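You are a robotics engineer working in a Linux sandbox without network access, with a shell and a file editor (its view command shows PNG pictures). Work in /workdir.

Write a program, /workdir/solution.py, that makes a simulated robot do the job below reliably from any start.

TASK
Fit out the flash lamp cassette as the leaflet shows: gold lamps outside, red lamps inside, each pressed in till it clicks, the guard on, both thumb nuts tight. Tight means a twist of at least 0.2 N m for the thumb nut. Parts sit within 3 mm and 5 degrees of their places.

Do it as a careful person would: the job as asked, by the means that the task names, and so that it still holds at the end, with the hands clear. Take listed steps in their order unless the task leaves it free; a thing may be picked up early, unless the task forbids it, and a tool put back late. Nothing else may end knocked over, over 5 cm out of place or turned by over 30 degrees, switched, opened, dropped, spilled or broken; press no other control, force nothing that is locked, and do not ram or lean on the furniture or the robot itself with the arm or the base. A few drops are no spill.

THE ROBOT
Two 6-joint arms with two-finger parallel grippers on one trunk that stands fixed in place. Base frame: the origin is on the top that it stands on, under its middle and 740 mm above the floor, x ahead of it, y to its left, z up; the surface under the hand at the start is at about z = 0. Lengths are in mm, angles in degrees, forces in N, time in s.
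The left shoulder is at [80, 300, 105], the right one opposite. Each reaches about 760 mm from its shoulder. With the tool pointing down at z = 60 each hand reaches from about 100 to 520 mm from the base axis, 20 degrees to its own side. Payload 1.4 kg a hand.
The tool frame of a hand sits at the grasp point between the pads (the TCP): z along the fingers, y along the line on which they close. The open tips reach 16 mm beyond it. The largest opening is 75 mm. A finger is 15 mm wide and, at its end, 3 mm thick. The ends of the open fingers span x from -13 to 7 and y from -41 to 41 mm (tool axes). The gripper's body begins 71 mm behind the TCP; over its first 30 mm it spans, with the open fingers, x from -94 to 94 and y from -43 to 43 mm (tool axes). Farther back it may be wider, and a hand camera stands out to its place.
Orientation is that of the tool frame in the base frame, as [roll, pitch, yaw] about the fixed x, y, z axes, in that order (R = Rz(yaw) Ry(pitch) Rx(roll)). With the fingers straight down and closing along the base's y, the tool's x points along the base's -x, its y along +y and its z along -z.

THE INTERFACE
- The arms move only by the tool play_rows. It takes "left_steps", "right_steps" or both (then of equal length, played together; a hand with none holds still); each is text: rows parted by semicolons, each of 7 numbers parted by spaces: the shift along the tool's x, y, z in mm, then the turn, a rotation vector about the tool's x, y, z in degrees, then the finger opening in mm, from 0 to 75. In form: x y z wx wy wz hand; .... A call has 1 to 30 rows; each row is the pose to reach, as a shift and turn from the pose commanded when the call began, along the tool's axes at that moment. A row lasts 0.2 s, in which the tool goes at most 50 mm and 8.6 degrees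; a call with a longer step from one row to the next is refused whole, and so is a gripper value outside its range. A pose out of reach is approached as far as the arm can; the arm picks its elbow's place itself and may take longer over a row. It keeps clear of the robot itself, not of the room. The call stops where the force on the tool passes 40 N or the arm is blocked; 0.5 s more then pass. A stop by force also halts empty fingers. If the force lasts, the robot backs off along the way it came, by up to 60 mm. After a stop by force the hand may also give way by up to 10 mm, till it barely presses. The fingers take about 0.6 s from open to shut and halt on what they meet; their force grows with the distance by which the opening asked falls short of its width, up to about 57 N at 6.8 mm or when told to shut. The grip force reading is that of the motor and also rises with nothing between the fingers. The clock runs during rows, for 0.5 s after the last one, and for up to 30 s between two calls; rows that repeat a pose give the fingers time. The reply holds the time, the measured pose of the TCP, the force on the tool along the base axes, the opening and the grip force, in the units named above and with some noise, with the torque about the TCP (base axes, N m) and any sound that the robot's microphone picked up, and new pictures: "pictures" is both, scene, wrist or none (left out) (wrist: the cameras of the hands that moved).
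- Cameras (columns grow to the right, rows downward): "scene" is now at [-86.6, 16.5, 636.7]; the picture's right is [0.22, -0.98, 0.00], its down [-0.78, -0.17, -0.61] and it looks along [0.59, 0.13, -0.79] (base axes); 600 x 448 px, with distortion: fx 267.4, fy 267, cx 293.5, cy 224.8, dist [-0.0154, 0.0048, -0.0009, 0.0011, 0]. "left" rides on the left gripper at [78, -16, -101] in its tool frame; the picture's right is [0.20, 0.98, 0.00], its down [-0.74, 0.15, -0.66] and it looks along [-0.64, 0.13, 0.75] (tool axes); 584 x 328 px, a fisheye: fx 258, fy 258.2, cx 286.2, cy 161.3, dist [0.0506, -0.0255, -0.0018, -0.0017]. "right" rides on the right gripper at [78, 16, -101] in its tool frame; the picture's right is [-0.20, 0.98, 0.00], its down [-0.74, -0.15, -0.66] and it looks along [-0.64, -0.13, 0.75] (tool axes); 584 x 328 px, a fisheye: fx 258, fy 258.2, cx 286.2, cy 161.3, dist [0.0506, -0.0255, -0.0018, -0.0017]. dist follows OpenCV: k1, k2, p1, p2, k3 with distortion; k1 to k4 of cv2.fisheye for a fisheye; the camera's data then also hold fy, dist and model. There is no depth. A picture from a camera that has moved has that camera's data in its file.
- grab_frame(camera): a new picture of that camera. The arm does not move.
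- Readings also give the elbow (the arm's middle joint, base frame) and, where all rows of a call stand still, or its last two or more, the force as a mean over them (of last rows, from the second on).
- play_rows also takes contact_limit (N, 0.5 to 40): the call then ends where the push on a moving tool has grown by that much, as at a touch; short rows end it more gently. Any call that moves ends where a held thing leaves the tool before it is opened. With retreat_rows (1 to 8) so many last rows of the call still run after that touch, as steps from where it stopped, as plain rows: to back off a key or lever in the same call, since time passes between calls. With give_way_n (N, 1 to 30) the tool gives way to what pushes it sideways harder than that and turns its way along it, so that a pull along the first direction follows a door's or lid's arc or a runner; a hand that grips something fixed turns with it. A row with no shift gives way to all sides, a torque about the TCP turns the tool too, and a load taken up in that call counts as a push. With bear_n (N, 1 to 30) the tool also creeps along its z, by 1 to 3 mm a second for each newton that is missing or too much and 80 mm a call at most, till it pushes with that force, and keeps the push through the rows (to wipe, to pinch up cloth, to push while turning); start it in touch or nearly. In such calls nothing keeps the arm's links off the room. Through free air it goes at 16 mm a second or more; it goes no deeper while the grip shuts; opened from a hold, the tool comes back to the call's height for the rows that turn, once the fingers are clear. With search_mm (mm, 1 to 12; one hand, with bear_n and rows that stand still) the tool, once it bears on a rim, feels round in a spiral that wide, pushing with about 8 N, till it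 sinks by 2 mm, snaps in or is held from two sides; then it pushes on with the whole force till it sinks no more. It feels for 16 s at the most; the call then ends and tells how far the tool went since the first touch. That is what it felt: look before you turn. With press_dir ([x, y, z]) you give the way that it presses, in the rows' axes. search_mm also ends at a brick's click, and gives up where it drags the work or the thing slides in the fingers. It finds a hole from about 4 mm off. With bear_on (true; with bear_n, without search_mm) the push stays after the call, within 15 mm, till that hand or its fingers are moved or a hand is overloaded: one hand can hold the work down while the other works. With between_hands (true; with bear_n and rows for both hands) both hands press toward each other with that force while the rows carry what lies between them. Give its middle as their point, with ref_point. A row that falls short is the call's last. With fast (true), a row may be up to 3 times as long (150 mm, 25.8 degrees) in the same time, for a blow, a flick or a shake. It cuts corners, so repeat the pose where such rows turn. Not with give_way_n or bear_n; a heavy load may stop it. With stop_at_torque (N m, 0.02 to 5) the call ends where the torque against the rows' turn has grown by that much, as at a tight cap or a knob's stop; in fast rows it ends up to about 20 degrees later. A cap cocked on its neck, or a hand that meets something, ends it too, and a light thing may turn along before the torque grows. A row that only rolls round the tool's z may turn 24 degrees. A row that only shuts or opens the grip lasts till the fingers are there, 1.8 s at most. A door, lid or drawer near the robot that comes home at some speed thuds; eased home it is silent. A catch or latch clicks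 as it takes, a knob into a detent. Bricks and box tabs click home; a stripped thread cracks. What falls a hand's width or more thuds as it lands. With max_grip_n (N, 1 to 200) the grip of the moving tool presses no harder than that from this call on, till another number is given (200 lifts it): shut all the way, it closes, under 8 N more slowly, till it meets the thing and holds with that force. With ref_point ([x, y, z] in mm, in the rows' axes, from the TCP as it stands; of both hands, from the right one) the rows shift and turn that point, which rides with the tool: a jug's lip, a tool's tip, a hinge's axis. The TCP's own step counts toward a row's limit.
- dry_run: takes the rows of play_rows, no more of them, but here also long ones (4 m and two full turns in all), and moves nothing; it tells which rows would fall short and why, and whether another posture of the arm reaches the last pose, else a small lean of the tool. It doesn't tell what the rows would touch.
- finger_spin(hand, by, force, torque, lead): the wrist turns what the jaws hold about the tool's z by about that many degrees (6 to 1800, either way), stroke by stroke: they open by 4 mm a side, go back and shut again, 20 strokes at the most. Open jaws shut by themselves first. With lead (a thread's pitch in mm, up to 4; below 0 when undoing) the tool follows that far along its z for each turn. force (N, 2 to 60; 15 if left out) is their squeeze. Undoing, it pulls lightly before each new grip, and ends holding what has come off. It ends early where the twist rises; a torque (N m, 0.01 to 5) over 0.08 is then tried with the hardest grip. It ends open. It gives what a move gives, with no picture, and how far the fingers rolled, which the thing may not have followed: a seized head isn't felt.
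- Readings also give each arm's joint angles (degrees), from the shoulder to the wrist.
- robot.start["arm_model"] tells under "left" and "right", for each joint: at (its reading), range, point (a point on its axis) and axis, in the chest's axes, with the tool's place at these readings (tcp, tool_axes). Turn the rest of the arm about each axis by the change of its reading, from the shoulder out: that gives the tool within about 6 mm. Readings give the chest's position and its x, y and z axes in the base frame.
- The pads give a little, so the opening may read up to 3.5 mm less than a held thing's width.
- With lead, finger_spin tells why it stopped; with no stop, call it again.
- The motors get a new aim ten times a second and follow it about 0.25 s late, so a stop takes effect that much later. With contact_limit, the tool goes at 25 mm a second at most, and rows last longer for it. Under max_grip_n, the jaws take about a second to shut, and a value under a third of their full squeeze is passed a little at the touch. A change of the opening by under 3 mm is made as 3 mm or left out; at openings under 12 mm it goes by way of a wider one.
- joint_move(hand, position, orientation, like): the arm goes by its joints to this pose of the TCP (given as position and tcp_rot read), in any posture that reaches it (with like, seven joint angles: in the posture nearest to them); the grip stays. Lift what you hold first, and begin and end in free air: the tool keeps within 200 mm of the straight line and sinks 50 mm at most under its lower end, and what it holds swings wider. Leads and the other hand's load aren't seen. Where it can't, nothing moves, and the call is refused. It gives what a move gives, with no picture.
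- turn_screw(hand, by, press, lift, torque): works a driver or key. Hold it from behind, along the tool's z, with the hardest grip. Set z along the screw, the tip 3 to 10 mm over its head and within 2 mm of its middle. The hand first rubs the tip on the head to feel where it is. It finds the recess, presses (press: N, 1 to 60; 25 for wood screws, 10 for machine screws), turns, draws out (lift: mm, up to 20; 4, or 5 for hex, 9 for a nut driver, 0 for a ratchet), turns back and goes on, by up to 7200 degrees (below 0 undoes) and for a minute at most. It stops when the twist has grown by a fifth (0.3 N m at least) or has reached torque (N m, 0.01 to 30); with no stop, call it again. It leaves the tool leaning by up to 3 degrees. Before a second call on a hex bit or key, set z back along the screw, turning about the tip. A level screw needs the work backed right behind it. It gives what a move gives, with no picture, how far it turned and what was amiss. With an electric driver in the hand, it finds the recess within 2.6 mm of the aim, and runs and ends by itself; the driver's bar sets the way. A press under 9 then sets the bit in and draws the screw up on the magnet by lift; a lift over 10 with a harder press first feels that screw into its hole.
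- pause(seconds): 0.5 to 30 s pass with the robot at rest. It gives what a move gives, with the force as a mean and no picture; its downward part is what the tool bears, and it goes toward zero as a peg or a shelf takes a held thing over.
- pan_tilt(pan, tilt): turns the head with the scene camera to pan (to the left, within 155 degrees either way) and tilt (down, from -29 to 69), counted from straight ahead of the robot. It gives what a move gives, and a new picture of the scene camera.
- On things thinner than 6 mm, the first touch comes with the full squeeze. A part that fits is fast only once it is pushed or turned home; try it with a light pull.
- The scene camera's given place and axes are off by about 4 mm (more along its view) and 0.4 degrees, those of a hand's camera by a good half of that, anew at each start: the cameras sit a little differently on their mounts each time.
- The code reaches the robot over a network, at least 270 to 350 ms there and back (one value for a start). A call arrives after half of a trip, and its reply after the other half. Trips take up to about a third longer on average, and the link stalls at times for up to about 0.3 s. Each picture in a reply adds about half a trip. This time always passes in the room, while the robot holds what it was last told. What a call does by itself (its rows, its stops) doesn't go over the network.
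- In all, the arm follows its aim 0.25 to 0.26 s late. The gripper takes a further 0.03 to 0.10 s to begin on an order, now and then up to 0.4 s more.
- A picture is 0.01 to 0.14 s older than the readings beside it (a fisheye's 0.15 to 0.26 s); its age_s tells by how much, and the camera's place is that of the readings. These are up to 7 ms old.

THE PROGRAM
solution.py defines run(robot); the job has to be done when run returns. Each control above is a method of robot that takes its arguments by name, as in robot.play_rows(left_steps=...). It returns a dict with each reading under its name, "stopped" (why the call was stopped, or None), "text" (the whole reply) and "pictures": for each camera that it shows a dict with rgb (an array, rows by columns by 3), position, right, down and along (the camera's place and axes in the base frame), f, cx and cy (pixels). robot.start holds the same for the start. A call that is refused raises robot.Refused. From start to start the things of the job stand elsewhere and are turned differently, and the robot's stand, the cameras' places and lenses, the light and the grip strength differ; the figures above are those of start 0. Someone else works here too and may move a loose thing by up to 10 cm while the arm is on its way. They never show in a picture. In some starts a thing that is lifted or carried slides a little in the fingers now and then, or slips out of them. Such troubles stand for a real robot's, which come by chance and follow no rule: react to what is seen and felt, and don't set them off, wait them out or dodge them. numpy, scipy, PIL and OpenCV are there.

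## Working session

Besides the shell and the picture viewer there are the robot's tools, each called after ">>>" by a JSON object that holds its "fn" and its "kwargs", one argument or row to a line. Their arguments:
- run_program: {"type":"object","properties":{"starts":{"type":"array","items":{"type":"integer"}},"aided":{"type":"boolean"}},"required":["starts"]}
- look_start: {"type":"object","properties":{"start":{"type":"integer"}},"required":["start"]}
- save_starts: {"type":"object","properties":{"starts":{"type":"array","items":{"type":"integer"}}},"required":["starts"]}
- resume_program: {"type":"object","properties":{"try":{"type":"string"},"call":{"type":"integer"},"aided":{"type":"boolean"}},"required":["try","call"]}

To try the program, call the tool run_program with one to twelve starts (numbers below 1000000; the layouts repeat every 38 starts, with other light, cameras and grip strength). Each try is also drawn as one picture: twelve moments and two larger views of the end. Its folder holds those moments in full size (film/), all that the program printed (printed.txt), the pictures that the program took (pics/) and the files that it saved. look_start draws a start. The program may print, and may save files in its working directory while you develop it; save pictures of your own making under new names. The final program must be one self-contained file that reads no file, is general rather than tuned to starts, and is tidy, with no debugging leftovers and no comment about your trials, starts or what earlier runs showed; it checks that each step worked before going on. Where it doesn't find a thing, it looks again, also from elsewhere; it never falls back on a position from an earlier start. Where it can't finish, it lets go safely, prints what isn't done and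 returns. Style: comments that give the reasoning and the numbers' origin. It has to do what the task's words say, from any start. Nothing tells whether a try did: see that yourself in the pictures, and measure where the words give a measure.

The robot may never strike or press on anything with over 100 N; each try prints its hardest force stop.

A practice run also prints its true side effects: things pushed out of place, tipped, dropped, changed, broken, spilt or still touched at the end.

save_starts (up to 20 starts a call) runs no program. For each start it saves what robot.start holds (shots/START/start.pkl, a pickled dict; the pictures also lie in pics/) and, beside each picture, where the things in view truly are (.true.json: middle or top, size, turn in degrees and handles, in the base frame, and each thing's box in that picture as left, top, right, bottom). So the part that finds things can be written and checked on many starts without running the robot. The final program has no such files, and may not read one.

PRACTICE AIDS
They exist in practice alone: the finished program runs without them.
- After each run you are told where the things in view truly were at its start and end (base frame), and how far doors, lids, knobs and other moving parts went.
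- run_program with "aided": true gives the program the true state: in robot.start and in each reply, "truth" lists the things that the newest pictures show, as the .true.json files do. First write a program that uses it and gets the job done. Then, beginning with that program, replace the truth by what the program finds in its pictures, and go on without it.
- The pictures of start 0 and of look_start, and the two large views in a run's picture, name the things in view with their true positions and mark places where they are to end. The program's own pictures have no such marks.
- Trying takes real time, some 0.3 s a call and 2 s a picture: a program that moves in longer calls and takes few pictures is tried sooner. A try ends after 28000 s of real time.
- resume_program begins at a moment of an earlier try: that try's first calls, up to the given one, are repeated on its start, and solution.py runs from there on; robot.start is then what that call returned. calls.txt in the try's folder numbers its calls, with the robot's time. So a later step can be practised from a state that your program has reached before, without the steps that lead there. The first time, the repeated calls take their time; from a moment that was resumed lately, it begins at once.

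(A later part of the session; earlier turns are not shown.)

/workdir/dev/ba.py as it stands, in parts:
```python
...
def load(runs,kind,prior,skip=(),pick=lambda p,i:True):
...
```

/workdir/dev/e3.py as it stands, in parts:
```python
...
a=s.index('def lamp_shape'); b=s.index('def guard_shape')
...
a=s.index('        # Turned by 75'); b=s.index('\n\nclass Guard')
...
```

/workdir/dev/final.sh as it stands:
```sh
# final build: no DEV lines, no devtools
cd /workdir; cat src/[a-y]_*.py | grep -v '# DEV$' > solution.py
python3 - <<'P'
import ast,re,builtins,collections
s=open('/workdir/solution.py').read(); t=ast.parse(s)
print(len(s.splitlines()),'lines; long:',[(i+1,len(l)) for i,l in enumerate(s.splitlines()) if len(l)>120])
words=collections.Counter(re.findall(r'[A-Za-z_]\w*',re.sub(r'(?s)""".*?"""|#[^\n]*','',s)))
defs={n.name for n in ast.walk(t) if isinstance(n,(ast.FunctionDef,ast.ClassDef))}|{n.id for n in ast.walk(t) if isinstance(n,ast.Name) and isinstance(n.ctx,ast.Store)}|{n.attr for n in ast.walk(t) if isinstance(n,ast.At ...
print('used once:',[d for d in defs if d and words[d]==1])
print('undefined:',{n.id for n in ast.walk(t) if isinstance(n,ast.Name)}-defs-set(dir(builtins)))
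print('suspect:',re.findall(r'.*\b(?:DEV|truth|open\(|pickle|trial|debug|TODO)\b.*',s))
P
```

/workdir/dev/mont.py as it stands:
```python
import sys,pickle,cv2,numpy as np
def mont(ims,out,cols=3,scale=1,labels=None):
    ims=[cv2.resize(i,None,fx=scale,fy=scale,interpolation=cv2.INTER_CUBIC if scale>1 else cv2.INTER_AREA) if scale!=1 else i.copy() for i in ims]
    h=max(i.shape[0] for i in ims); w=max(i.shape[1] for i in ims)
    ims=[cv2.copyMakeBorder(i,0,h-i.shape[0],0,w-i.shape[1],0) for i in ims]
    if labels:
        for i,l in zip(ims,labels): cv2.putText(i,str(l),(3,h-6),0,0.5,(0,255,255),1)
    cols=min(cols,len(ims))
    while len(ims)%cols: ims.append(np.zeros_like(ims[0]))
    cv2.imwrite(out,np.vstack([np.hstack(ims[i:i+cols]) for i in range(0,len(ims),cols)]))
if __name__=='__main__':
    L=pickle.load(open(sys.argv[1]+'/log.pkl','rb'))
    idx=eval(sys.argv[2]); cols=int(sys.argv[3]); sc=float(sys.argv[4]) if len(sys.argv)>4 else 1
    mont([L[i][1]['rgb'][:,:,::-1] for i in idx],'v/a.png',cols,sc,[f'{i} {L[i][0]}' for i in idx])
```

>>> {"fn": "run_program", "kwargs": {
  "starts": [352,349,358,363,370,360],
  "aided": true
}}

```text
start 352: the program ran to its end; ended at 954 s after 319 calls; force stops 0; side effects: none; picture: runs/046_start352/film.png
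truly, at the start (base frame, mm): lamp cassette middle [365.0, 18.0, 27.0], turned -88.0 degrees; lamp guard middle [428.0, 371.0, 10.0], turned -90.0 degrees; quartz lamp middle [315.0, -324.0, 9.0], turned 77.0 degrees; quartz lamp middle [150.0, 67.0, 9.0], turned 85.0 degrees; quartz lamp middle [399.0, -282.0, 9.0], turned -94.0 degrees; quartz lamp middle [658.0, -238.0, 9.0], turned -150.0 degrees; quartz lamp middle [486.0, -278.0, 9.0], turned -114.0 degrees; thumb nut middle [197.0, 342.0, 9.0], turned 147.0 degrees; leaflet middle [674.0, 115.0, 133.0], turned -86.0 degrees; terminal block middle [666.0, -508.0, 12.0], turned 98.0 degrees; terminal block middle [718.0, -500.0, 12.0], turned 91.0 degrees; parts bin middle [719.0, -510.0, 38.0], turned -86.0 degrees; terminal block middle [770.0, -516.0, 12.0], turned 97.0 degrees
truly, at the end (base frame, mm): lamp cassette middle [365.0, 18.0, 27.0], turned -88.0 degrees; lamp guard middle [366.0, 17.0, 50.0], turned -88.0 degrees; quartz lamp middle [441.0, 20.0, 24.0], turned 92.0 degrees; quartz lamp middle [365.0, 18.0, 24.0], turned 91.0 degrees; quartz lamp middle [403.0, 19.0, 24.0], turned -88.0 degrees; quartz lamp middle [327.0, 17.0, 24.0], turned -88.0 degrees; quartz lamp middle [289.0, 16.0, 24.0], turned -88.0 degrees; thumb nut middle [362.0, 143.0, 53.0], turned -161.0 degrees; thumb nut middle [369.0, -107.0, 53.0], turned 167.0 degrees
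The cassette is fitted out.

start 349: the program ran to its end; ended at 843 s after 276 calls; force stops 0; side effects: none; picture: runs/046_start349/film.png
truly, at the start (base frame, mm): lamp cassette middle [369.0, 220.0, 27.0], turned -6.0 degrees; lamp guard middle [407.0, 594.0, 10.0], turned 81.0 degrees; quartz lamp middle [342.0, -150.0, 9.0], turned -88.0 degrees; quartz lamp middle [107.0, -109.0, 9.0], turned -11.0 degrees; quartz lamp middle [436.0, -114.0, 9.0], turned -90.0 degrees; quartz lamp middle [546.0, 66.0, 9.0], turned -89.0 degrees; quartz lamp middle [597.0, -190.0, 9.0], turned -140.0 degrees; thumb nut middle [249.0, 598.0, 9.0], turned -135.0 degrees; thumb nut middle [145.0, 260.0, 9.0], turned 45.0 degrees; terminal block middle [666.0, -358.0, 12.0], turned 98.0 degrees; leaflet middle [698.0, 164.0, 133.0], turned -88.0 degrees; terminal block middle [718.0, -350.0, 12.0], turned 91.0 degrees; parts bin middle [719.0, -360.0, 38.0], turned -86.0 degrees; terminal block middle [770.0, -366.0, 12.0], turned 97.0 degrees
truly, at the end (base frame, mm): lamp cassette middle [369.0, 221.0, 27.0], turned -6.0 degrees; lamp guard middle [369.0, 221.0, 50.0], turned -6.0 degrees; quartz lamp middle [377.0, 296.0, 24.0], turned -6.0 degrees; quartz lamp middle [369.0, 221.0, 24.0], turned -6.0 degrees; quartz lamp middle [373.0, 258.0, 24.0], turned -6.0 degrees; quartz lamp middle [365.0, 183.0, 24.0], turned -6.0 degrees; quartz lamp middle [361.0, 145.0, 24.0], turned 174.0 degrees; thumb nut middle [493.0, 208.0, 53.0], turned -63.0 degrees; thumb nut middle [245.0, 233.0, 53.0], turned 98.0 degrees
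The cassette is fitted out.

start 358: the program ran to its end; ended at 938 s after 320 calls; force stops 0; side effects: none; picture: runs/046_start358/film.png
truly, at the start (base frame, mm): lamp cassette middle [386.0, 213.0, 27.0], turned -78.0 degrees; lamp guard middle [434.0, 539.0, 10.0], turned 82.0 degrees; quartz lamp middle [325.0, -91.0, 9.0], turned -93.0 degrees; quartz lamp middle [109.0, 7.0, 9.0], turned -89.0 degrees; quartz lamp middle [377.0, -177.0, 9.0], turned -84.0 degrees; quartz lamp middle [550.0, -75.0, 9.0], turned 108.0 degrees; quartz lamp middle [444.0, -114.0, 9.0], turned -87.0 degrees; thumb nut middle [153.0, 303.0, 9.0], turned 58.0 degrees; thumb nut middle [224.0, 45.0, 9.0], turned -101.0 degrees; terminal block middle [666.0, -358.0, 12.0], turned 98.0 degrees; leaflet middle [706.0, 295.0, 133.0], turned -82.0 degrees; terminal block middle [718.0, -350.0, 12.0], turned 91.0 degrees; parts bin middle [719.0, -360.0, 38.0], turned -86.0 degrees; terminal block middle [770.0, -366.0, 12.0], turned 97.0 degrees
truly, at the end (base frame, mm): lamp cassette middle [386.0, 213.0, 27.0], turned -78.0 degrees; lamp guard middle [386.0, 213.0, 50.0], turned 103.0 degrees; quartz lamp middle [460.0, 229.0, 24.0], turned -78.0 degrees; quartz lamp middle [386.0, 213.0, 24.0], turned -78.0 degrees; quartz lamp middle [423.0, 221.0, 24.0], turned -78.0 degrees; quartz lamp middle [349.0, 205.0, 24.0], turned 102.0 degrees; quartz lamp middle [312.0, 197.0, 24.0], turned -78.0 degrees; thumb nut middle [359.0, 335.0, 53.0], turned 89.0 degrees; thumb nut middle [413.0, 91.0, 53.0], turned -51.0 degrees
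Trying again: the red lamp has slipped out of the fingers.
Trying again: the red lamp has slipped out of the fingers.
Trying again: the gold lamp has slipped out of the fingers.
The cassette is fitted out.

start 363: the program ran to its end; ended at 927 s after 307 calls; force stops 0; side effects: none; picture: runs/046_start363/film.png
truly, at the start (base frame, mm): lamp cassette middle [428.0, 131.0, 27.0], turned -112.0 degrees; lamp guard middle [432.0, 511.0, 10.0], turned 71.0 degrees; quartz lamp middle [93.0, -46.0, 9.0], turned -86.0 degrees; quartz lamp middle [316.0, -303.0, 9.0], turned 140.0 degrees; quartz lamp middle [297.0, -117.0, 9.0], turned 162.0 degrees; quartz lamp middle [531.0, -287.0, 9.0], turned -107.0 degrees; quartz lamp middle [451.0, -167.0, 9.0], turned 81.0 degrees; thumb nut middle [177.0, 202.0, 9.0], turned 50.0 degrees; parts bin middle [719.0, -460.0, 38.0], turned -86.0 degrees; leaflet middle [726.0, 49.0, 133.0], turned -92.0 degrees
truly, at the end (base frame, mm): lamp cassette middle [428.0, 131.0, 27.0], turned -112.0 degrees; lamp guard middle [427.0, 130.0, 50.0], turned 68.0 degrees; quartz lamp middle [498.0, 102.0, 24.0], turned 68.0 degrees; quartz lamp middle [463.0, 116.0, 24.0], turned -112.0 degrees; quartz lamp middle [428.0, 131.0, 24.0], turned -112.0 degrees; quartz lamp middle [392.0, 145.0, 24.0], turned -112.0 degrees; quartz lamp middle [357.0, 159.0, 24.0], turned 68.0 degrees; thumb nut middle [474.0, 247.0, 53.0], turned -112.0 degrees; thumb nut middle [381.0, 15.0, 53.0], turned 82.0 degrees
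The cassette is fitted out.

start 370: the program ran to its end; ended at 1021 s after 347 calls; force stops 0; side effects: none; picture: runs/046_start370/film.png
truly, at the start (base frame, mm): lamp cassette middle [428.0, 123.0, 27.0], turned -81.0 degrees; lamp guard middle [393.0, 486.0, 10.0], turned -6.0 degrees; quartz lamp middle [188.0, 1.0, 9.0], turned 125.0 degrees; quartz lamp middle [241.0, -249.0, 9.0], turned -101.0 degrees; quartz lamp middle [350.0, -239.0, 9.0], turned -62.0 degrees; quartz lamp middle [608.0, -212.0, 9.0], turned -53.0 degrees; quartz lamp middle [462.0, -177.0, 9.0], turned -102.0 degrees; thumb nut middle [372.0, 322.0, 9.0], turned -69.0 degrees; leaflet middle [721.0, 124.0, 133.0], turned -94.0 degrees; parts bin middle [719.0, -460.0, 38.0], turned -86.0 degrees
truly, at the end (base frame, mm): lamp cassette middle [428.0, 123.0, 27.0], turned -81.0 degrees; lamp guard middle [428.0, 123.0, 50.0], turned -80.0 degrees; quartz lamp middle [503.0, 136.0, 24.0], turned 99.0 degrees; quartz lamp middle [465.0, 129.0, 24.0], turned -81.0 degrees; quartz lamp middle [428.0, 123.0, 24.0], turned 100.0 degrees; quartz lamp middle [390.0, 117.0, 24.0], turned 100.0 degrees; quartz lamp middle [353.0, 111.0, 24.0], turned -80.0 degrees; thumb nut middle [448.0, 0.0, 53.0], turned -75.0 degrees; thumb nut middle [407.0, 247.0, 53.0], turned 50.0 degrees; terminal block middle [666.0, -458.0, 12.0], turned 98.0 degrees
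Trying again: the red lamp stays up on the rim of its place.
Trying again: the gold lamp has slipped out of the fingers.
The cassette is fitted out.

start 360: the program ran to its end; ended at 917 s after 311 calls; force stops 0; side effects: none; picture: runs/046_start360/film.png
truly, at the start (base frame, mm): lamp cassette middle [383.0, 239.0, 27.0], turned -5.0 degrees; lamp guard middle [543.0, 475.0, 10.0], turned 179.0 degrees; quartz lamp middle [442.0, 42.0, 9.0], turned 178.0 degrees; quartz lamp middle [219.0, -147.0, 9.0], turned -84.0 degrees; quartz lamp middle [339.0, -188.0, 9.0], turned -103.0 degrees; quartz lamp middle [538.0, -132.0, 9.0], turned -85.0 degrees; quartz lamp middle [449.0, -206.0, 9.0], turned -116.0 degrees; thumb nut middle [204.0, 447.0, 9.0], turned -122.0 degrees; thumb nut middle [563.0, 243.0, 9.0], turned -125.0 degrees; leaflet middle [710.0, 94.0, 133.0], turned -94.0 degrees; parts bin middle [719.0, -460.0, 38.0], turned -86.0 degrees
truly, at the end (base frame, mm): lamp cassette middle [383.0, 239.0, 27.0], turned -5.0 degrees; lamp guard middle [382.0, 238.0, 50.0], turned -5.0 degrees; quartz lamp middle [389.0, 314.0, 24.0], turned 175.0 degrees; quartz lamp middle [383.0, 239.0, 24.0], turned -5.0 degrees; quartz lamp middle [386.0, 277.0, 24.0], turned -4.0 degrees; quartz lamp middle [380.0, 201.0, 24.0], turned 175.0 degrees; quartz lamp middle [377.0, 163.0, 24.0], turned 175.0 degrees; thumb nut middle [507.0, 229.0, 53.0], turned -52.0 degrees; thumb nut middle [258.0, 249.0, 53.0], turned -49.0 degrees
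Trying again: the red lamp has slipped out of the fingers.
The cassette is fitted out.
```

```bash
cd /workdir; diff -r src v/src_044 | grep -c '^[<>]'; python3 dev/sm.py 046; for d in runs/046_*; do echo $d $(grep -c '^spot' $d/log.txt); done; grep -n -E "^spot|^PLAN nut|sweep|find nut" runs/046_start352/log.txt | cut -c1-150
```

```text
20
046_start349 tips -0.5..0.9 reL(0.0) z1/2 c1@18 | reL(0.2) z2/2 c1@18 | reL(0.2) z2/1 c1@18 | goL(0.0) z1/2 c1@15 | goR(0.2) z3/2 c1@18 | guL(2.0) z-0/-0 | nuL(0.7) z-0 t0.31 | nuL(0.5) z0 t0.41 |
046_start352 tips -0.9..0.3 reL(0.0) z2/4 c1@18 | reR(0.0) z1/1 c1@15 | reR(0.4) z2/3 c1@15 | goR(0.0) z2/1 c1@15 | goR(0.0) z1/2 c1@21 | guL(0.0) z-1/-0 | nuL(2.0) z-1 t0.46 | x nuL>(4.0) nuL(1.0) z-2 t0.41 |
046_start358 tips -1.1..2.7 reL(0.0) reL(0.1) !![the red lamp has slipped out of the fingers]@65 reL>(3.0) reL>(1.8) !![the red lamp has slipped out of the fingers]@106 reL(0.1) z2/2 c1@15 | reL(0.2) z2/3 c1@18 | reR(0.6) z2/4 c1@15 | goL(0.0) z1/0 c1@12 | goR(0.2) !![the gold lamp has slipped out of the fingers]@303 goL(0.2) z2/0 c1@15 | guL(2.0) z-0/-0 | nuL(0.1) z-1 t0.39 | nuL(0.7) z-0 t0.38 |
046_start360 tips -1.0..5.1 reL(0.0) !![the red lamp has slipped out of the fingers]@68 reL>(1.6) reL(0.0) z2/0 c1@12 | reL(0.1) z1/3 c1@24 | reR>(1.8) reL(0.0) z2/2 c1@21 | goL(0.0) z2/3 c1@21 | goR(0.6) z3/-0 c1@12 | guL(0.2) z-0/-1 | nuL(0.3) z-1 t0.35 | nuL(0.3) z-0 t0.41 |
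046_start363 tips -1.4..3.1 reL(0.0) z2/0 c1@15 | reR(0.3) z2/2 c1@21 | reR(0.1) z2/2 c1@18 | goL(1.0) z1/2 c1@18 | goR(0.0) z1/1 c1@15 | guL(2.0) z-1/-0 | nuL(0.1) z-1 t0.59 | x x x x x nuL>(4.3) nuL(0.1) z-1 t0.38 |
046_start370 tips -1.7..0.2 reR(0.2) z3/-1 c1@15 | reL(0.2) z1/1 c1@15 | reR(0.4) z2/7 z3/6 z3/6 z3/7 !![the red lamp stays up on the rim of its place]@207 reR(0.1) z1/1 c1@15 | goL(0.0) !![the gold lamp has slipped out of the fingers]@273 goL(0.0) z2/1 c1@12 | goR(0.0) goR(0.0) z2/2 c1@15 | guL(0.0) z-0/-0 | nuL(1.4) z0 t0.33 | nuL(0.0) z-0 t0.38 |
runs/046_start349 0
runs/046_start352 4
runs/046_start358 0
runs/046_start360 0
runs/046_start363 5
runs/046_start370 0
308:find nut 1.00 shape 0 31
309:find nut 1.00 shape 0 29
310:  pic 057 find nut 1.00/29 | nut [197 342   9]/147/0 err [-8.6  1.5 -0. ]
312:PLAN nut left home cost 2.0 {'_pitch': 20.0} [188.4 343.5] -> [ 367.3 -102.1] 90.0
488:spot [ 130. -405.   10.]
489:  pic 089 sweep  | 
492:spot [240. 585.  10.]
493:  pic 090 sweep  | 
496:spot [ 105.7 -359.6    8.6]
497:  pic 091 sweep  | 
500:spot [114.3 357.7   8.8]
501:  pic 092 sweep  | 
504:find nut 1.00 shape 0 33
505:  pic 093 find nut 1.00/33 | nut [139 329   9]/161/0 err [-9.4 -0.  -0. ]
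508:PLAN nut left RELAY cost 4.0 {'_pitch': -40.0} [129.6 329. ] -> [240. 240.] 0
515:find nut 1.00 shape 0 20
516:  pic 095 find nut 1.00/20 | nut [145 259   9]/163/0 err [-7.   0.2  0. ]
518:PLAN nut left home cost 1.0 {'_pitch': -10.0} [138.  259.2] -> [356.4 147.9] 190.0
```

```bash
cd /workdir && bash dev/final.sh && cp solution.py v/final_047.py && rm -rf v/src_047 && cp -r src v/src_047; sed -n 1,45p solution.py; grep -n -i -E "\b(run [0-9]|tries|trial|earlier|layout|starts?)\b" solution.py | grep -E "#|\"\"\"" | cut -c1-170
```

```text
1955 lines; long: []
used once: ['run']
undefined: set()
suspect: []
"""Fit out the flash lamp cassette: red lamps, gold lamps, guard, thumb nuts.

The arms' readings are some degrees off, while the parts have about a millimetre
of play. So every picture is matched, edge by edge, with 3-D models of the parts,
and one Kalman filter learns from these matches both where the parts are and how
each arm errs. A part is steered home with it and its seat in the same picture.

Units: mm, degrees, N. A pose is a 4 x 4 matrix. A "read" pose is one as the
motors tell it; all others are true poses in the base frame.
"""
import itertools
import re
from collections import namedtuple

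import cv2
import numpy as np
from scipy.ndimage import map_coordinates
from scipy.spatial import ConvexHull
from scipy.spatial.transform import Rotation


class Trouble(Exception):
    """A step did not work; the text says what was seen or felt."""


# ---------------------------------------------------------------- geometry
# These helpers take single values as well as stacks of them.

X, Y, Z = np.eye(3)


def turn(vector):
    """Rotation matrix of a rotation vector in degrees."""
    vector = np.asarray(vector, float)
    flat = Rotation.from_rotvec(vector.reshape(-1, 3), degrees=True).as_matrix()
    return flat.reshape(vector.shape + (3,))


def pose(place=(0, 0, 0), rotation=np.eye(3)):
    place, rotation = np.asarray(place, float), np.asarray(rotation, float)
    out = np.zeros(np.broadcast_shapes(place.shape[:-1], rotation.shape[:-2]) + (4, 4))
    out[..., :3, :3], out[..., :3, 3], out[..., 3, 3] = rotation, place, 1
    return out


504:    """One arm as robot.start["arm_model"] gives it: base turn, three parallel pitch joints,
709:    thing's pose in the camera's axes as a search found it; the fit then starts from there."""
984:    # A finger's middle line starts 0.75 mm off the tool's axis at the tip and slants at 0.44.
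1802:        # What error is left lies along the line of sight, so further tries are aimed off along it.
1845:        grip = raised(inverse(nut.local()), -self.SINK) if arm.load else loose_grip     # a light push starts the thread
```

>>> {"fn": "run_program", "kwargs": {
  "starts": [322,323,324,325,326,327,328,329,330,331,332,333]
}}

```text
start 322: the program ran to its end; ended at 902 s after 298 calls; force stops 0; side effects: none; picture: runs/047_start322/film.png
truly, at the start (base frame, mm): lamp cassette middle [383.0, 239.0, 27.0], turned -5.0 degrees; lamp guard middle [543.0, 475.0, 10.0], turned 179.0 degrees; quartz lamp middle [442.0, 42.0, 9.0], turned 178.0 degrees; quartz lamp middle [219.0, -147.0, 9.0], turned -84.0 degrees; quartz lamp middle [339.0, -188.0, 9.0], turned -103.0 degrees; quartz lamp middle [538.0, -132.0, 9.0], turned -85.0 degrees; quartz lamp middle [449.0, -206.0, 9.0], turned -116.0 degrees; thumb nut middle [204.0, 447.0, 9.0], turned -122.0 degrees; thumb nut middle [563.0, 243.0, 9.0], turned -125.0 degrees; leaflet middle [710.0, 94.0, 133.0], turned -94.0 degrees; parts bin middle [719.0, -460.0, 38.0], turned -86.0 degrees
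truly, at the end (base frame, mm): lamp cassette middle [383.0, 239.0, 27.0], turned -5.0 degrees; lamp guard middle [382.0, 238.0, 50.0], turned -4.0 degrees; quartz lamp middle [389.0, 314.0, 24.0], turned 175.0 degrees; quartz lamp middle [383.0, 239.0, 24.0], turned -5.0 degrees; quartz lamp middle [386.0, 277.0, 24.0], turned -5.0 degrees; quartz lamp middle [380.0, 201.0, 24.0], turned 175.0 degrees; quartz lamp middle [377.0, 163.0, 24.0], turned 175.0 degrees; thumb nut middle [258.0, 249.0, 53.0], turned -26.0 degrees; thumb nut middle [507.0, 229.0, 53.0], turned -34.0 degrees
The cassette is fitted out.

start 323: the program ran to its end; ended at 902 s after 300 calls; force stops 0; side effects: none; picture: runs/047_start323/film.png
truly, at the start (base frame, mm): lamp cassette middle [390.0, 200.0, 27.0], turned -90.0 degrees; lamp guard middle [373.0, 559.0, 10.0], turned 105.0 degrees; quartz lamp middle [343.0, -102.0, 9.0], turned 94.0 degrees; quartz lamp middle [102.0, 152.0, 9.0], turned 162.0 degrees; quartz lamp middle [246.0, -118.0, 9.0], turned -77.0 degrees; quartz lamp middle [522.0, -99.0, 9.0], turned 94.0 degrees; quartz lamp middle [436.0, -180.0, 9.0], turned -113.0 degrees; thumb nut middle [106.0, 467.0, 9.0], turned 89.0 degrees; thumb nut middle [522.0, 369.0, 9.0], turned 64.0 degrees; terminal block middle [666.0, -358.0, 12.0], turned 98.0 degrees; leaflet middle [707.0, 150.0, 133.0], turned -91.0 degrees; terminal block middle [718.0, -350.0, 12.0], turned 91.0 degrees; parts bin middle [719.0, -360.0, 38.0], turned -86.0 degrees; terminal block middle [770.0, -366.0, 12.0], turned 97.0 degrees
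truly, at the end (base frame, mm): lamp cassette middle [390.0, 200.0, 27.0], turned -90.0 degrees; lamp guard middle [389.0, 199.0, 50.0], turned 90.0 degrees; quartz lamp middle [466.0, 200.0, 24.0], turned 90.0 degrees; quartz lamp middle [428.0, 200.0, 24.0], turned 90.0 degrees; quartz lamp middle [390.0, 200.0, 24.0], turned -90.0 degrees; quartz lamp middle [352.0, 200.0, 24.0], turned 90.0 degrees; quartz lamp middle [314.0, 200.0, 24.0], turned -90.0 degrees; thumb nut middle [390.0, 325.0, 53.0], turned 149.0 degrees; thumb nut middle [390.0, 75.0, 53.0], turned 148.0 degrees
The cassette is fitted out.

start 324: the program ran to its end; ended at 861 s after 290 calls; force stops 0; side effects: none; picture: runs/047_start324/film.png
truly, at the start (base frame, mm): lamp cassette middle [402.0, 264.0, 27.0], turned -7.0 degrees; lamp guard middle [390.0, 620.0, 10.0], turned 174.0 degrees; quartz lamp middle [364.0, -125.0, 9.0], turned -74.0 degrees; quartz lamp middle [281.0, -177.0, 9.0], turned 82.0 degrees; quartz lamp middle [155.0, -23.0, 9.0], turned 68.0 degrees; quartz lamp middle [520.0, -138.0, 9.0], turned -101.0 degrees; quartz lamp middle [437.0, -84.0, 9.0], turned -93.0 degrees; thumb nut middle [151.0, 255.0, 9.0], turned 95.0 degrees; thumb nut middle [273.0, 426.0, 9.0], turned -14.0 degrees; terminal block middle [666.0, -358.0, 12.0], turned 98.0 degrees; leaflet middle [718.0, 228.0, 133.0], turned -85.0 degrees; terminal block middle [718.0, -350.0, 12.0], turned 91.0 degrees; parts bin middle [719.0, -360.0, 38.0], turned -86.0 degrees; terminal block middle [770.0, -366.0, 12.0], turned 97.0 degrees
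truly, at the end (base frame, mm): lamp cassette middle [402.0, 264.0, 27.0], turned -7.0 degrees; lamp guard middle [401.0, 264.0, 50.0], turned -6.0 degrees; quartz lamp middle [411.0, 339.0, 24.0], turned -7.0 degrees; quartz lamp middle [407.0, 302.0, 24.0], turned 173.0 degrees; quartz lamp middle [402.0, 264.0, 24.0], turned 173.0 degrees; quartz lamp middle [398.0, 226.0, 24.0], turned 173.0 degrees; quartz lamp middle [394.0, 188.0, 24.0], turned -7.0 degrees; thumb nut middle [278.0, 278.0, 53.0], turned 166.0 degrees; thumb nut middle [526.0, 249.0, 53.0], turned 22.0 degrees
The cassette is fitted out.

start 325: the program ran to its end; ended at 928 s after 309 calls; force stops 0; side effects: none; picture: runs/047_start325/film.png
truly, at the start (base frame, mm): lamp cassette middle [428.0, 131.0, 27.0], turned -112.0 degrees; lamp guard middle [432.0, 511.0, 10.0], turned 71.0 degrees; quartz lamp middle [93.0, -46.0, 9.0], turned -86.0 degrees; quartz lamp middle [316.0, -303.0, 9.0], turned 140.0 degrees; quartz lamp middle [297.0, -117.0, 9.0], turned 162.0 degrees; quartz lamp middle [531.0, -287.0, 9.0], turned -107.0 degrees; quartz lamp middle [451.0, -167.0, 9.0], turned 81.0 degrees; thumb nut middle [177.0, 202.0, 9.0], turned 50.0 degrees; parts bin middle [719.0, -460.0, 38.0], turned -86.0 degrees; leaflet middle [726.0, 49.0, 133.0], turned -92.0 degrees
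truly, at the end (base frame, mm): lamp cassette middle [427.0, 131.0, 27.0], turned -112.0 degrees; lamp guard middle [426.0, 130.0, 50.0], turned 68.0 degrees; quartz lamp middle [498.0, 102.0, 24.0], turned 68.0 degrees; quartz lamp middle [463.0, 116.0, 24.0], turned -112.0 degrees; quartz lamp middle [427.0, 131.0, 24.0], turned -112.0 degrees; quartz lamp middle [392.0, 145.0, 24.0], turned -112.0 degrees; quartz lamp middle [357.0, 159.0, 24.0], turned 68.0 degrees; thumb nut middle [474.0, 247.0, 53.0], turned -65.0 degrees; thumb nut middle [381.0, 15.0, 53.0], turned 70.0 degrees
The cassette is fitted out.

start 326: the program ran to its end; ended at 826 s after 276 calls; force stops 0; side effects: none; picture: runs/047_start326/film.png
truly, at the start (base frame, mm): lamp cassette middle [317.0, 67.0, 27.0], turned -175.0 degrees; lamp guard middle [390.0, 425.0, 10.0], turned -5.0 degrees; quartz lamp middle [254.0, -154.0, 9.0], turned 174.0 degrees; quartz lamp middle [209.0, -300.0, 9.0], turned 77.0 degrees; quartz lamp middle [398.0, -277.0, 9.0], turned -88.0 degrees; quartz lamp middle [456.0, -290.0, 9.0], turned -78.0 degrees; quartz lamp middle [608.0, -358.0, 9.0], turned -142.0 degrees; thumb nut middle [333.0, 259.0, 9.0], turned -173.0 degrees; thumb nut middle [505.0, 114.0, 9.0], turned -40.0 degrees; leaflet middle [666.0, 68.0, 133.0], turned -90.0 degrees; terminal block middle [666.0, 559.0, 12.0], turned 95.0 degrees; terminal block middle [666.0, -558.0, 12.0], turned 98.0 degrees; terminal block middle [718.0, -550.0, 12.0], turned 91.0 degrees; terminal block middle [719.0, 565.0, 12.0], turned 92.0 degrees; parts bin middle [719.0, -560.0, 38.0], turned -86.0 degrees; parts bin middle [719.0, 560.0, 38.0], turned -86.0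 degrees
truly, at the end (base frame, mm): lamp cassette middle [317.0, 67.0, 27.0], turned -175.0 degrees; lamp guard middle [318.0, 66.0, 50.0], turned -175.0 degrees; quartz lamp middle [324.0, -9.0, 24.0], turned -175.0 degrees; quartz lamp middle [317.0, 67.0, 24.0], turned 5.0 degrees; quartz lamp middle [321.0, 29.0, 24.0], turned -175.0 degrees; quartz lamp middle [314.0, 105.0, 24.0], turned -175.0 degrees; quartz lamp middle [311.0, 142.0, 24.0], turned -175.0 degrees; thumb nut middle [193.0, 56.0, 53.0], turned -156.0 degrees; thumb nut middle [442.0, 77.0, 53.0], turned 78.0 degrees
The cassette is fitted out.

start 327: the program ran to its end; ended at 996 s after 334 calls; force stops 0; side effects: none; picture: runs/047_start327/film.png
truly, at the start (base frame, mm): lamp cassette middle [421.0, 213.0, 27.0], turned -13.0 degrees; lamp guard middle [402.0, 574.0, 10.0], turned 165.0 degrees; quartz lamp middle [489.0, -190.0, 9.0], turned 112.0 degrees; quartz lamp middle [313.0, 39.0, 9.0], turned -177.0 degrees; quartz lamp middle [398.0, -139.0, 9.0], turned -90.0 degrees; quartz lamp middle [215.0, -125.0, 9.0], turned -157.0 degrees; quartz lamp middle [568.0, -155.0, 9.0], turned -86.0 degrees; thumb nut middle [193.0, 299.0, 9.0], turned 84.0 degrees; thumb nut middle [164.0, 474.0, 9.0], turned -93.0 degrees; terminal block middle [666.0, -358.0, 12.0], turned 98.0 degrees; leaflet middle [696.0, 130.0, 133.0], turned -90.0 degrees; terminal block middle [718.0, -350.0, 12.0], turned 91.0 degrees; parts bin middle [719.0, -360.0, 38.0], turned -86.0 degrees; terminal block middle [770.0, -366.0, 12.0], turned 97.0 degrees
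truly, at the end (base frame, mm): lamp cassette middle [421.0, 213.0, 27.0], turned -13.0 degrees; lamp guard middle [420.0, 213.0, 50.0], turned -13.0 degrees; quartz lamp middle [438.0, 287.0, 24.0], turned 167.0 degrees; quartz lamp middle [421.0, 213.0, 24.0], turned 167.0 degrees; quartz lamp middle [413.0, 176.0, 24.0], turned -13.0 degrees; quartz lamp middle [429.0, 250.0, 24.0], turned -13.0 degrees; quartz lamp middle [404.0, 139.0, 24.0], turned 167.0 degrees; thumb nut middle [543.0, 185.0, 53.0], turned 178.0 degrees; thumb nut middle [299.0, 241.0, 53.0], turned -20.0 degrees
The cassette is fitted out.

start 328: the program ran to its end; ended at 900 s after 296 calls; force stops 0; side effects: none; picture: runs/047_start328/film.png
truly, at the start (base frame, mm): lamp cassette middle [429.0, 168.0, 27.0], turned -1.0 degrees; lamp guard middle [450.0, 496.0, 10.0], turned -77.0 degrees; quartz lamp middle [328.0, -274.0, 9.0], turned -81.0 degrees; quartz lamp middle [233.0, -153.0, 9.0], turned -68.0 degrees; quartz lamp middle [387.0, -181.0, 9.0], turned -89.0 degrees; quartz lamp middle [560.0, -271.0, 9.0], turned -88.0 degrees; quartz lamp middle [490.0, -211.0, 9.0], turned 109.0 degrees; thumb nut middle [249.0, 504.0, 9.0], turned 66.0 degrees; thumb nut middle [182.0, 166.0, 9.0], turned -64.0 degrees; parts bin middle [719.0, -460.0, 38.0], turned -86.0 degrees; leaflet middle [705.0, 5.0, 133.0], turned -85.0 degrees
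truly, at the end (base frame, mm): lamp cassette middle [429.0, 168.0, 27.0], turned -1.0 degrees; lamp guard middle [428.0, 168.0, 50.0], turned 179.0 degrees; quartz lamp middle [430.0, 244.0, 24.0], turned -1.0 degrees; quartz lamp middle [429.0, 168.0, 24.0], turned -1.0 degrees; quartz lamp middle [430.0, 206.0, 24.0], turned -1.0 degrees; quartz lamp middle [428.0, 130.0, 24.0], turned -1.0 degrees; quartz lamp middle [427.0, 92.0, 24.0], turned 179.0 degrees; thumb nut middle [554.0, 166.0, 53.0], turned 115.0 degrees; thumb nut middle [304.0, 170.0, 53.0], turned 27.0 degrees
The cassette is fitted out.

start 329: the program ran to its end; ended at 908 s after 306 calls; force stops 0; side effects: none; picture: runs/047_start329/film.png
truly, at the start (base frame, mm): lamp cassette middle [355.0, 247.0, 27.0], turned -91.0 degrees; lamp guard middle [448.0, 634.0, 10.0], turned -52.0 degrees; quartz lamp middle [352.0, -60.0, 9.0], turned -86.0 degrees; quartz lamp middle [143.0, 142.0, 9.0], turned 76.0 degrees; quartz lamp middle [612.0, -175.0, 9.0], turned -72.0 degrees; quartz lamp middle [442.0, -22.0, 9.0], turned 106.0 degrees; quartz lamp middle [185.0, -131.0, 9.0], turned 131.0 degrees; thumb nut middle [165.0, 373.0, 9.0], turned -73.0 degrees; thumb nut middle [315.0, 434.0, 9.0], turned -108.0 degrees; terminal block middle [666.0, -358.0, 12.0], turned 98.0 degrees; terminal block middle [718.0, -350.0, 12.0], turned 91.0 degrees; parts bin middle [719.0, -360.0, 38.0], turned -86.0 degrees; terminal block middle [770.0, -366.0, 12.0], turned 97.0 degrees
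truly, at the end (base frame, mm): lamp cassette middle [355.0, 247.0, 27.0], turned -91.0 degrees; lamp guard middle [356.0, 246.0, 50.0], turned -91.0 degrees; quartz lamp middle [279.0, 249.0, 24.0], turned -92.0 degrees; quartz lamp middle [355.0, 247.0, 24.0], turned -91.0 degrees; quartz lamp middle [317.0, 248.0, 24.0], turned -91.0 degrees; quartz lamp middle [393.0, 246.0, 24.0], turned -91.0 degrees; quartz lamp middle [431.0, 245.0, 24.0], turned 88.0 degrees; thumb nut middle [358.0, 372.0, 53.0], turned -56.0 degrees; thumb nut middle [352.0, 122.0, 53.0], turned 176.0 degrees
The cassette is fitted out.

start 330: the program ran to its end; ended at 944 s after 316 calls; force stops 0; side effects: none; picture: runs/047_start330/film.png
truly, at the start (base frame, mm): lamp cassette middle [342.0, 207.0, 27.0], turned -161.0 degrees; lamp guard middle [529.0, 535.0, 10.0], turned 177.0 degrees; quartz lamp middle [290.0, -75.0, 9.0], turned -100.0 degrees; quartz lamp middle [108.0, -50.0, 9.0], turned -112.0 degrees; quartz lamp middle [365.0, -125.0, 9.0], turned -101.0 degrees; quartz lamp middle [487.0, -190.0, 9.0], turned 90.0 degrees; quartz lamp middle [443.0, -132.0, 9.0], turned -93.0 degrees; thumb nut middle [273.0, 441.0, 9.0], turned -117.0 degrees; thumb nut middle [203.0, 446.0, 9.0], turned -84.0 degrees; terminal block middle [666.0, -358.0, 12.0], turned 98.0 degrees; terminal block middle [718.0, -350.0, 12.0], turned 91.0 degrees; parts bin middle [719.0, -360.0, 38.0], turned -86.0 degrees; terminal block middle [770.0, -366.0, 12.0], turned 97.0 degrees
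truly, at the end (base frame, mm): lamp cassette middle [342.0, 207.0, 27.0], turned -161.0 degrees; lamp guard middle [341.0, 207.0, 50.0], turned 19.0 degrees; quartz lamp middle [367.0, 135.0, 24.0], turned 19.0 degrees; quartz lamp middle [342.0, 207.0, 24.0], turned 19.0 degrees; quartz lamp middle [355.0, 171.0, 24.0], turned 19.0 degrees; quartz lamp middle [330.0, 243.0, 24.0], turned 19.0 degrees; quartz lamp middle [317.0, 278.0, 24.0], turned 19.0 degrees; thumb nut middle [224.0, 166.0, 53.0], turned -51.0 degrees; thumb nut middle [460.0, 248.0, 53.0], turned -4.0 degrees
Trying again: the cassette is not where it was.
The cassette is fitted out.

start 331: the program ran to its end; ended at 989 s after 329 calls; force stops 0; side effects: none; picture: runs/047_start331/film.png
truly, at the start (base frame, mm): lamp cassette middle [393.0, 142.0, 27.0], turned -5.0 degrees; lamp guard middle [280.0, 613.0, 10.0], turned -149.0 degrees; quartz lamp middle [122.0, 14.0, 9.0], turned -86.0 degrees; quartz lamp middle [345.0, -209.0, 9.0], turned 71.0 degrees; quartz lamp middle [635.0, -151.0, 9.0], turned 72.0 degrees; quartz lamp middle [515.0, -100.0, 9.0], turned -92.0 degrees; quartz lamp middle [448.0, -143.0, 9.0], turned -97.0 degrees; thumb nut middle [309.0, 390.0, 9.0], turned 171.0 degrees; thumb nut middle [141.0, 231.0, 9.0], turned 77.0 degrees; leaflet middle [662.0, 272.0, 133.0], turned -90.0 degrees; terminal block middle [666.0, -358.0, 12.0], turned 98.0 degrees; terminal block middle [718.0, -350.0, 12.0], turned 91.0 degrees; parts bin middle [719.0, -360.0, 38.0], turned -86.0 degrees; terminal block middle [770.0, -366.0, 12.0], turned 97.0 degrees
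truly, at the end (base frame, mm): lamp cassette middle [393.0, 142.0, 27.0], turned -5.0 degrees; lamp guard middle [392.0, 143.0, 50.0], turned -5.0 degrees; quartz lamp middle [400.0, 218.0, 24.0], turned -5.0 degrees; quartz lamp middle [393.0, 142.0, 24.0], turned 175.0 degrees; quartz lamp middle [390.0, 104.0, 24.0], turned 175.0 degrees; quartz lamp middle [396.0, 180.0, 24.0], turned -5.0 degrees; quartz lamp middle [387.0, 66.0, 24.0], turned 175.0 degrees; thumb nut middle [518.0, 131.0, 53.0], turned 176.0 degrees; thumb nut middle [269.0, 152.0, 53.0], turned 131.0 degrees
Trying again: the red lamp has slipped out of the fingers.
The cassette is fitted out.

start 332: the program ran to its end; ended at 947 s after 312 calls; force stops 0; side effects: none; picture: runs/047_start332/film.png
truly, at the start (base frame, mm): lamp cassette middle [428.0, 123.0, 27.0], turned -81.0 degrees; lamp guard middle [393.0, 486.0, 10.0], turned -6.0 degrees; quartz lamp middle [188.0, 1.0, 9.0], turned 125.0 degrees; quartz lamp middle [241.0, -249.0, 9.0], turned -101.0 degrees; quartz lamp middle [350.0, -239.0, 9.0], turned -62.0 degrees; quartz lamp middle [608.0, -212.0, 9.0], turned -53.0 degrees; quartz lamp middle [462.0, -177.0, 9.0], turned -102.0 degrees; thumb nut middle [372.0, 322.0, 9.0], turned -69.0 degrees; leaflet middle [721.0, 124.0, 133.0], turned -94.0 degrees; parts bin middle [719.0, -460.0, 38.0], turned -86.0 degrees
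truly, at the end (base frame, mm): lamp cassette middle [428.0, 123.0, 27.0], turned -81.0 degrees; lamp guard middle [428.0, 123.0, 50.0], turned -81.0 degrees; quartz lamp middle [503.0, 136.0, 24.0], turned 99.0 degrees; quartz lamp middle [465.0, 129.0, 24.0], turned -81.0 degrees; quartz lamp middle [428.0, 123.0, 24.0], turned 100.0 degrees; quartz lamp middle [390.0, 117.0, 24.0], turned 99.0 degrees; quartz lamp middle [353.0, 111.0, 24.0], turned -81.0 degrees; thumb nut middle [448.0, 0.0, 53.0], turned -36.0 degrees; thumb nut middle [407.0, 247.0, 53.0], turned 55.0 degrees
The cassette is fitted out.

start 333: the program ran to its end; ended at 874 s after 289 calls; force stops 0; side effects: none; picture: runs/047_start333/film.png
truly, at the start (base frame, mm): lamp cassette middle [393.0, 71.0, 27.0], turned 179.0 degrees; lamp guard middle [423.0, 389.0, 10.0], turned 96.0 degrees; quartz lamp middle [322.0, -274.0, 9.0], turned 80.0 degrees; quartz lamp middle [142.0, -103.0, 9.0], turned 123.0 degrees; quartz lamp middle [382.0, -232.0, 9.0], turned -92.0 degrees; quartz lamp middle [524.0, -209.0, 9.0], turned -79.0 degrees; quartz lamp middle [439.0, -289.0, 9.0], turned 101.0 degrees; thumb nut middle [234.0, 368.0, 9.0], turned 48.0 degrees; thumb nut middle [389.0, 212.0, 9.0], turned -94.0 degrees; leaflet middle [717.0, 97.0, 133.0], turned -91.0 degrees; parts bin middle [719.0, -460.0, 38.0], turned -86.0 degrees
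truly, at the end (base frame, mm): lamp cassette middle [393.0, 72.0, 27.0], turned 179.0 degrees; lamp guard middle [392.0, 72.0, 50.0], turned -1.0 degrees; quartz lamp middle [391.0, -4.0, 24.0], turned -1.0 degrees; quartz lamp middle [393.0, 72.0, 24.0], turned -1.0 degrees; quartz lamp middle [392.0, 34.0, 24.0], turned 179.0 degrees; quartz lamp middle [393.0, 110.0, 24.0], turned -1.0 degrees; quartz lamp middle [394.0, 148.0, 24.0], turned 179.0 degrees; thumb nut middle [268.0, 73.0, 53.0], turned 110.0 degrees; thumb nut middle [518.0, 70.0, 53.0], turned -29.0 degrees
The cassette is fitted out.
```

```bash
cd /workdir; ls runs/047_start330 runs/047_start330/film | head -40; head -5 runs/047_start330/calls.txt; ls runs/047_start330/pics | wc -l
cat > dev/t86.py <<'E'
# replay a final try (no rec.pkl): list its pictures
import glob,json,sys
for f in sorted(glob.glob('/workdir/runs/%s/pics/*.json'%sys.argv[1])):
    if 'true' in f: continue
    j=json.load(open(f)); print(f.split('/')[-1][:-5],[round(v) for v in j['position']],end='; ')
E
python3 dev/t86.py 047_start330 | fold -w 220
```

```text
runs/047_start330:
calls.txt
film
film.png
pics
printed.txt
solution.py

runs/047_start330/film:
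00_0s.png
01_45s.png
02_96s.png
03_137s.png
04_190s.png
05_264s.png
06_387s.png
07_535s.png
08_645s.png
09_756s.png
10_848s.png
11_944s.png
1 4.6 s play_rows
2 9.1 s play_rows
3 16.0 s play_rows
4 21.9 s play_rows
5 25.7 s play_rows
236
000_left [137, 498, 225]; 000_right [323, -282, 229]; 000_scene [-98, 19, 619]; 002_left [149, 253, 279]; 004_left [258, 393, 244]; 006_left [178, 94, 222]; 009_right [196, -18, 267]; 011_right [133, 126, 235]; 013_right
 [376, -30, 202]; 017_scene [-98, 19, 619]; 018_left [177, 132, 185]; 023_left [154, 82, 128]; 026_left [152, 79, 104]; 030_left [210, 150, 177]; 032_left [211, 150, 142]; 033_left [211, 151, 133]; 039_left [209, 149, 11
6]; 051_scene [-98, 19, 619]; 052_left [393, 82, 176]; 057_left [387, 23, 120]; 060_left [384, 18, 96]; 063_left [216, 112, 171]; 065_left [216, 112, 134]; 066_left [217, 111, 126]; 071_left [214, 110, 108]; 086_scene [-
98, 19, 619]; 087_right [433, -391, 172]; 092_right [473, -338, 129]; 094_right [470, -336, 104]; 106_left [262, -106, 187]; 111_left [322, -92, 127]; 113_left [326, -89, 103]; 117_left [198, 186, 177]; 118_left [200, 18
7, 143]; 119_left [201, 186, 134]; 121_left [200, 187, 133]; 126_left [198, 186, 116]; 137_scene [-98, 19, 619]; 138_left [318, 120, 189]; 142_left [307, 65, 128]; 146_left [318, 115, 187]; 150_left [315, 6, 130]; 152_le
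ft [316, 0, 104]; 156_left [239, 69, 177]; 157_left [240, 69, 141]; 158_left [240, 68, 133]; 159_left [240, 69, 132]; 160_left [240, 67, 134]; 162_left [239, 69, 132]; 166_left [236, 67, 115]; 175_scene [-98, 19, 619]; 1
76_left [415, 92, 159]; 180_left [433, 26, 111]; 182_left [434, 20, 86]; 186_left [174, 209, 158]; 187_left [175, 209, 122]; 188_left [174, 210, 116]; 189_left [175, 209, 116]; 194_left [172, 209, 97]; 203_scene [-98, 19
, 619]; 204_left [480, 344, 149]; 208_left [532, 408, 102]; 210_left [529, 415, 80]; 213_left [296, 314, 165]; 215_left [301, 314, 148]; 216_left [302, 314, 140]; 226_left [212, -96, 152]; 230_left [274, -129, 110]; 232_
left [285, -125, 83]; 235_left [294, 311, 163]; 236_left [298, 312, 147]; 238_left [298, 311, 140]; 239_left [299, 310, 139]; 241_left [298, 309, 127]; 243_left [294, 310, 146]; 244_left [296, 312, 139]; 246_left [296, 3
11, 120]; 253_scene [-98, 19, 619]; 254_left [153, 430, 207]; 258_left [192, 456, 143]; 260_left [190, 456, 118]; 263_left [200, 79, 202]; 264_left [199, 81, 183]; 265_left [201, 80, 174]; 268_left [201, 80, 166]; 273_le
ft [200, 80, 165]; 275_left [202, 81, 165]; 278_left [201, 82, 166]; 280_left [201, 81, 166]; 282_left [201, 81, 164]; 284_left [201, 81, 164]; 287_left [201, 81, 165]; 289_left [201, 80, 165]; 291_left [201, 81, 165]; 2
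94_left [200, 82, 165]; 296_left [201, 81, 165]; 303_left [154, 209, 165]; 309_scene [-98, 19, 619]; 311_scene [-120, 51, 619]; 312_left [67, 435, 199]; 316_left [112, 466, 138]; 318_left [114, 467, 113]; 321_left [467, 
152, 197]; 322_left [466, 152, 173]; 323_left [466, 152, 168]; 325_left [466, 152, 157]; 331_left [466, 151, 156]; 333_left [466, 152, 156]; 335_left [466, 151, 158]; 337_left [466, 151, 157]; 340_left [465, 151, 157]; 3
42_left [466, 151, 156]; 344_left [466, 151, 156]; 346_left [466, 152, 157]; 349_left [466, 151, 156]; 351_left [466, 151, 157]; 353_left [466, 152, 157]; 361_left [374, 274, 158]; 
```

View /workdir/runs/047_start330/film.png

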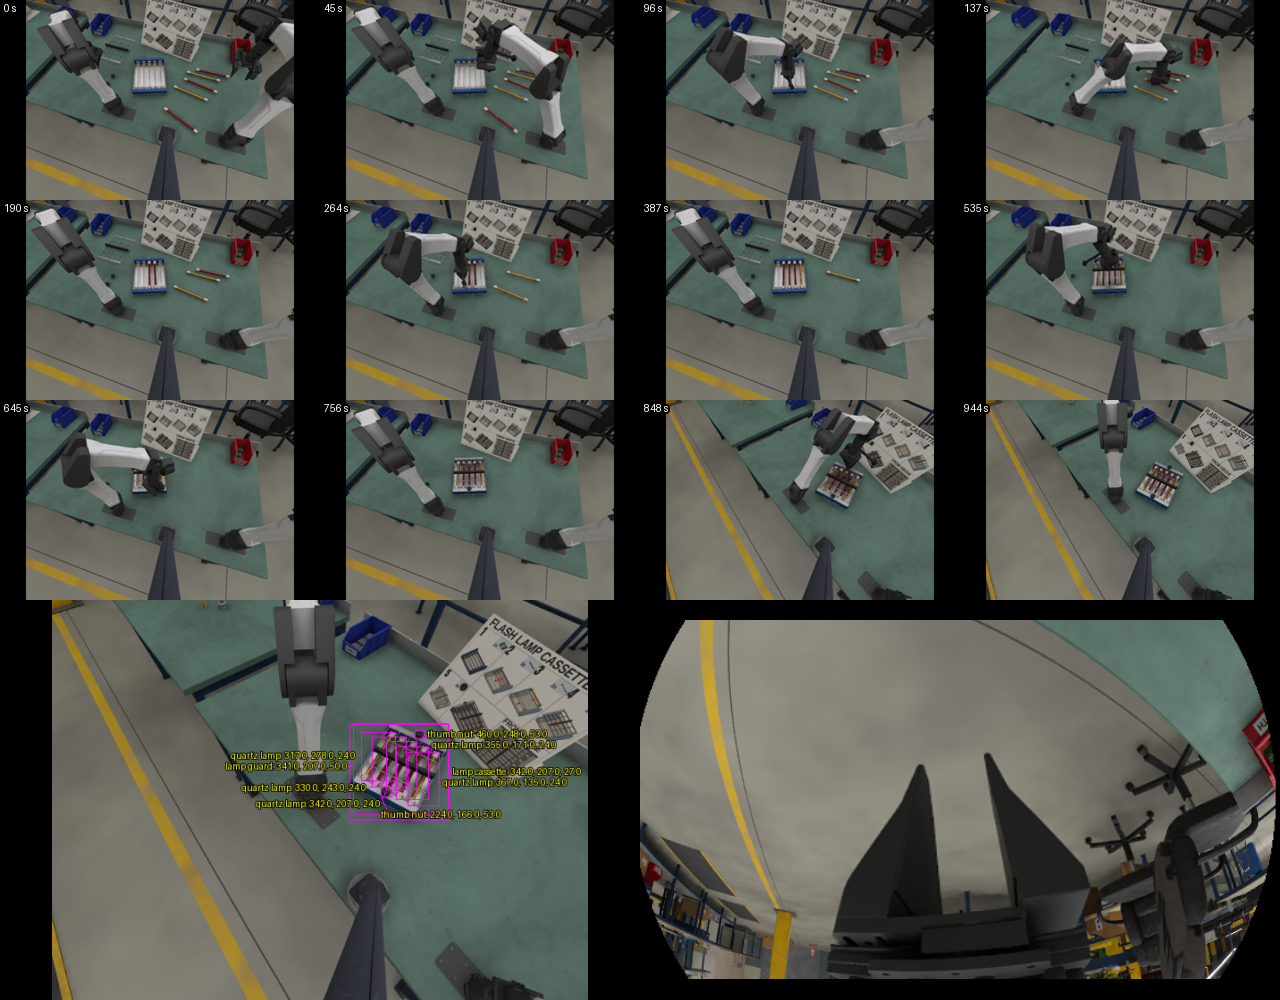

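```bash
cd /workdir && python3 - <<'E'
import sys,cv2,numpy as np
sys.path.insert(0,'dev')
from mont import mont
ims=[]
for n in (213,215,216,235,236,238):
    im=cv2.imread('runs/047_start330/pics/%03d_left.png'%n); im=(255*(im/255)**.75).astype(np.uint8); cv2.putText(im,str(n),(8,318),0,.7,(0,255,255),2); ims.append(im)
mont(ims,'v/a.png',3,1.0)
E
```

```text
(no output)
```

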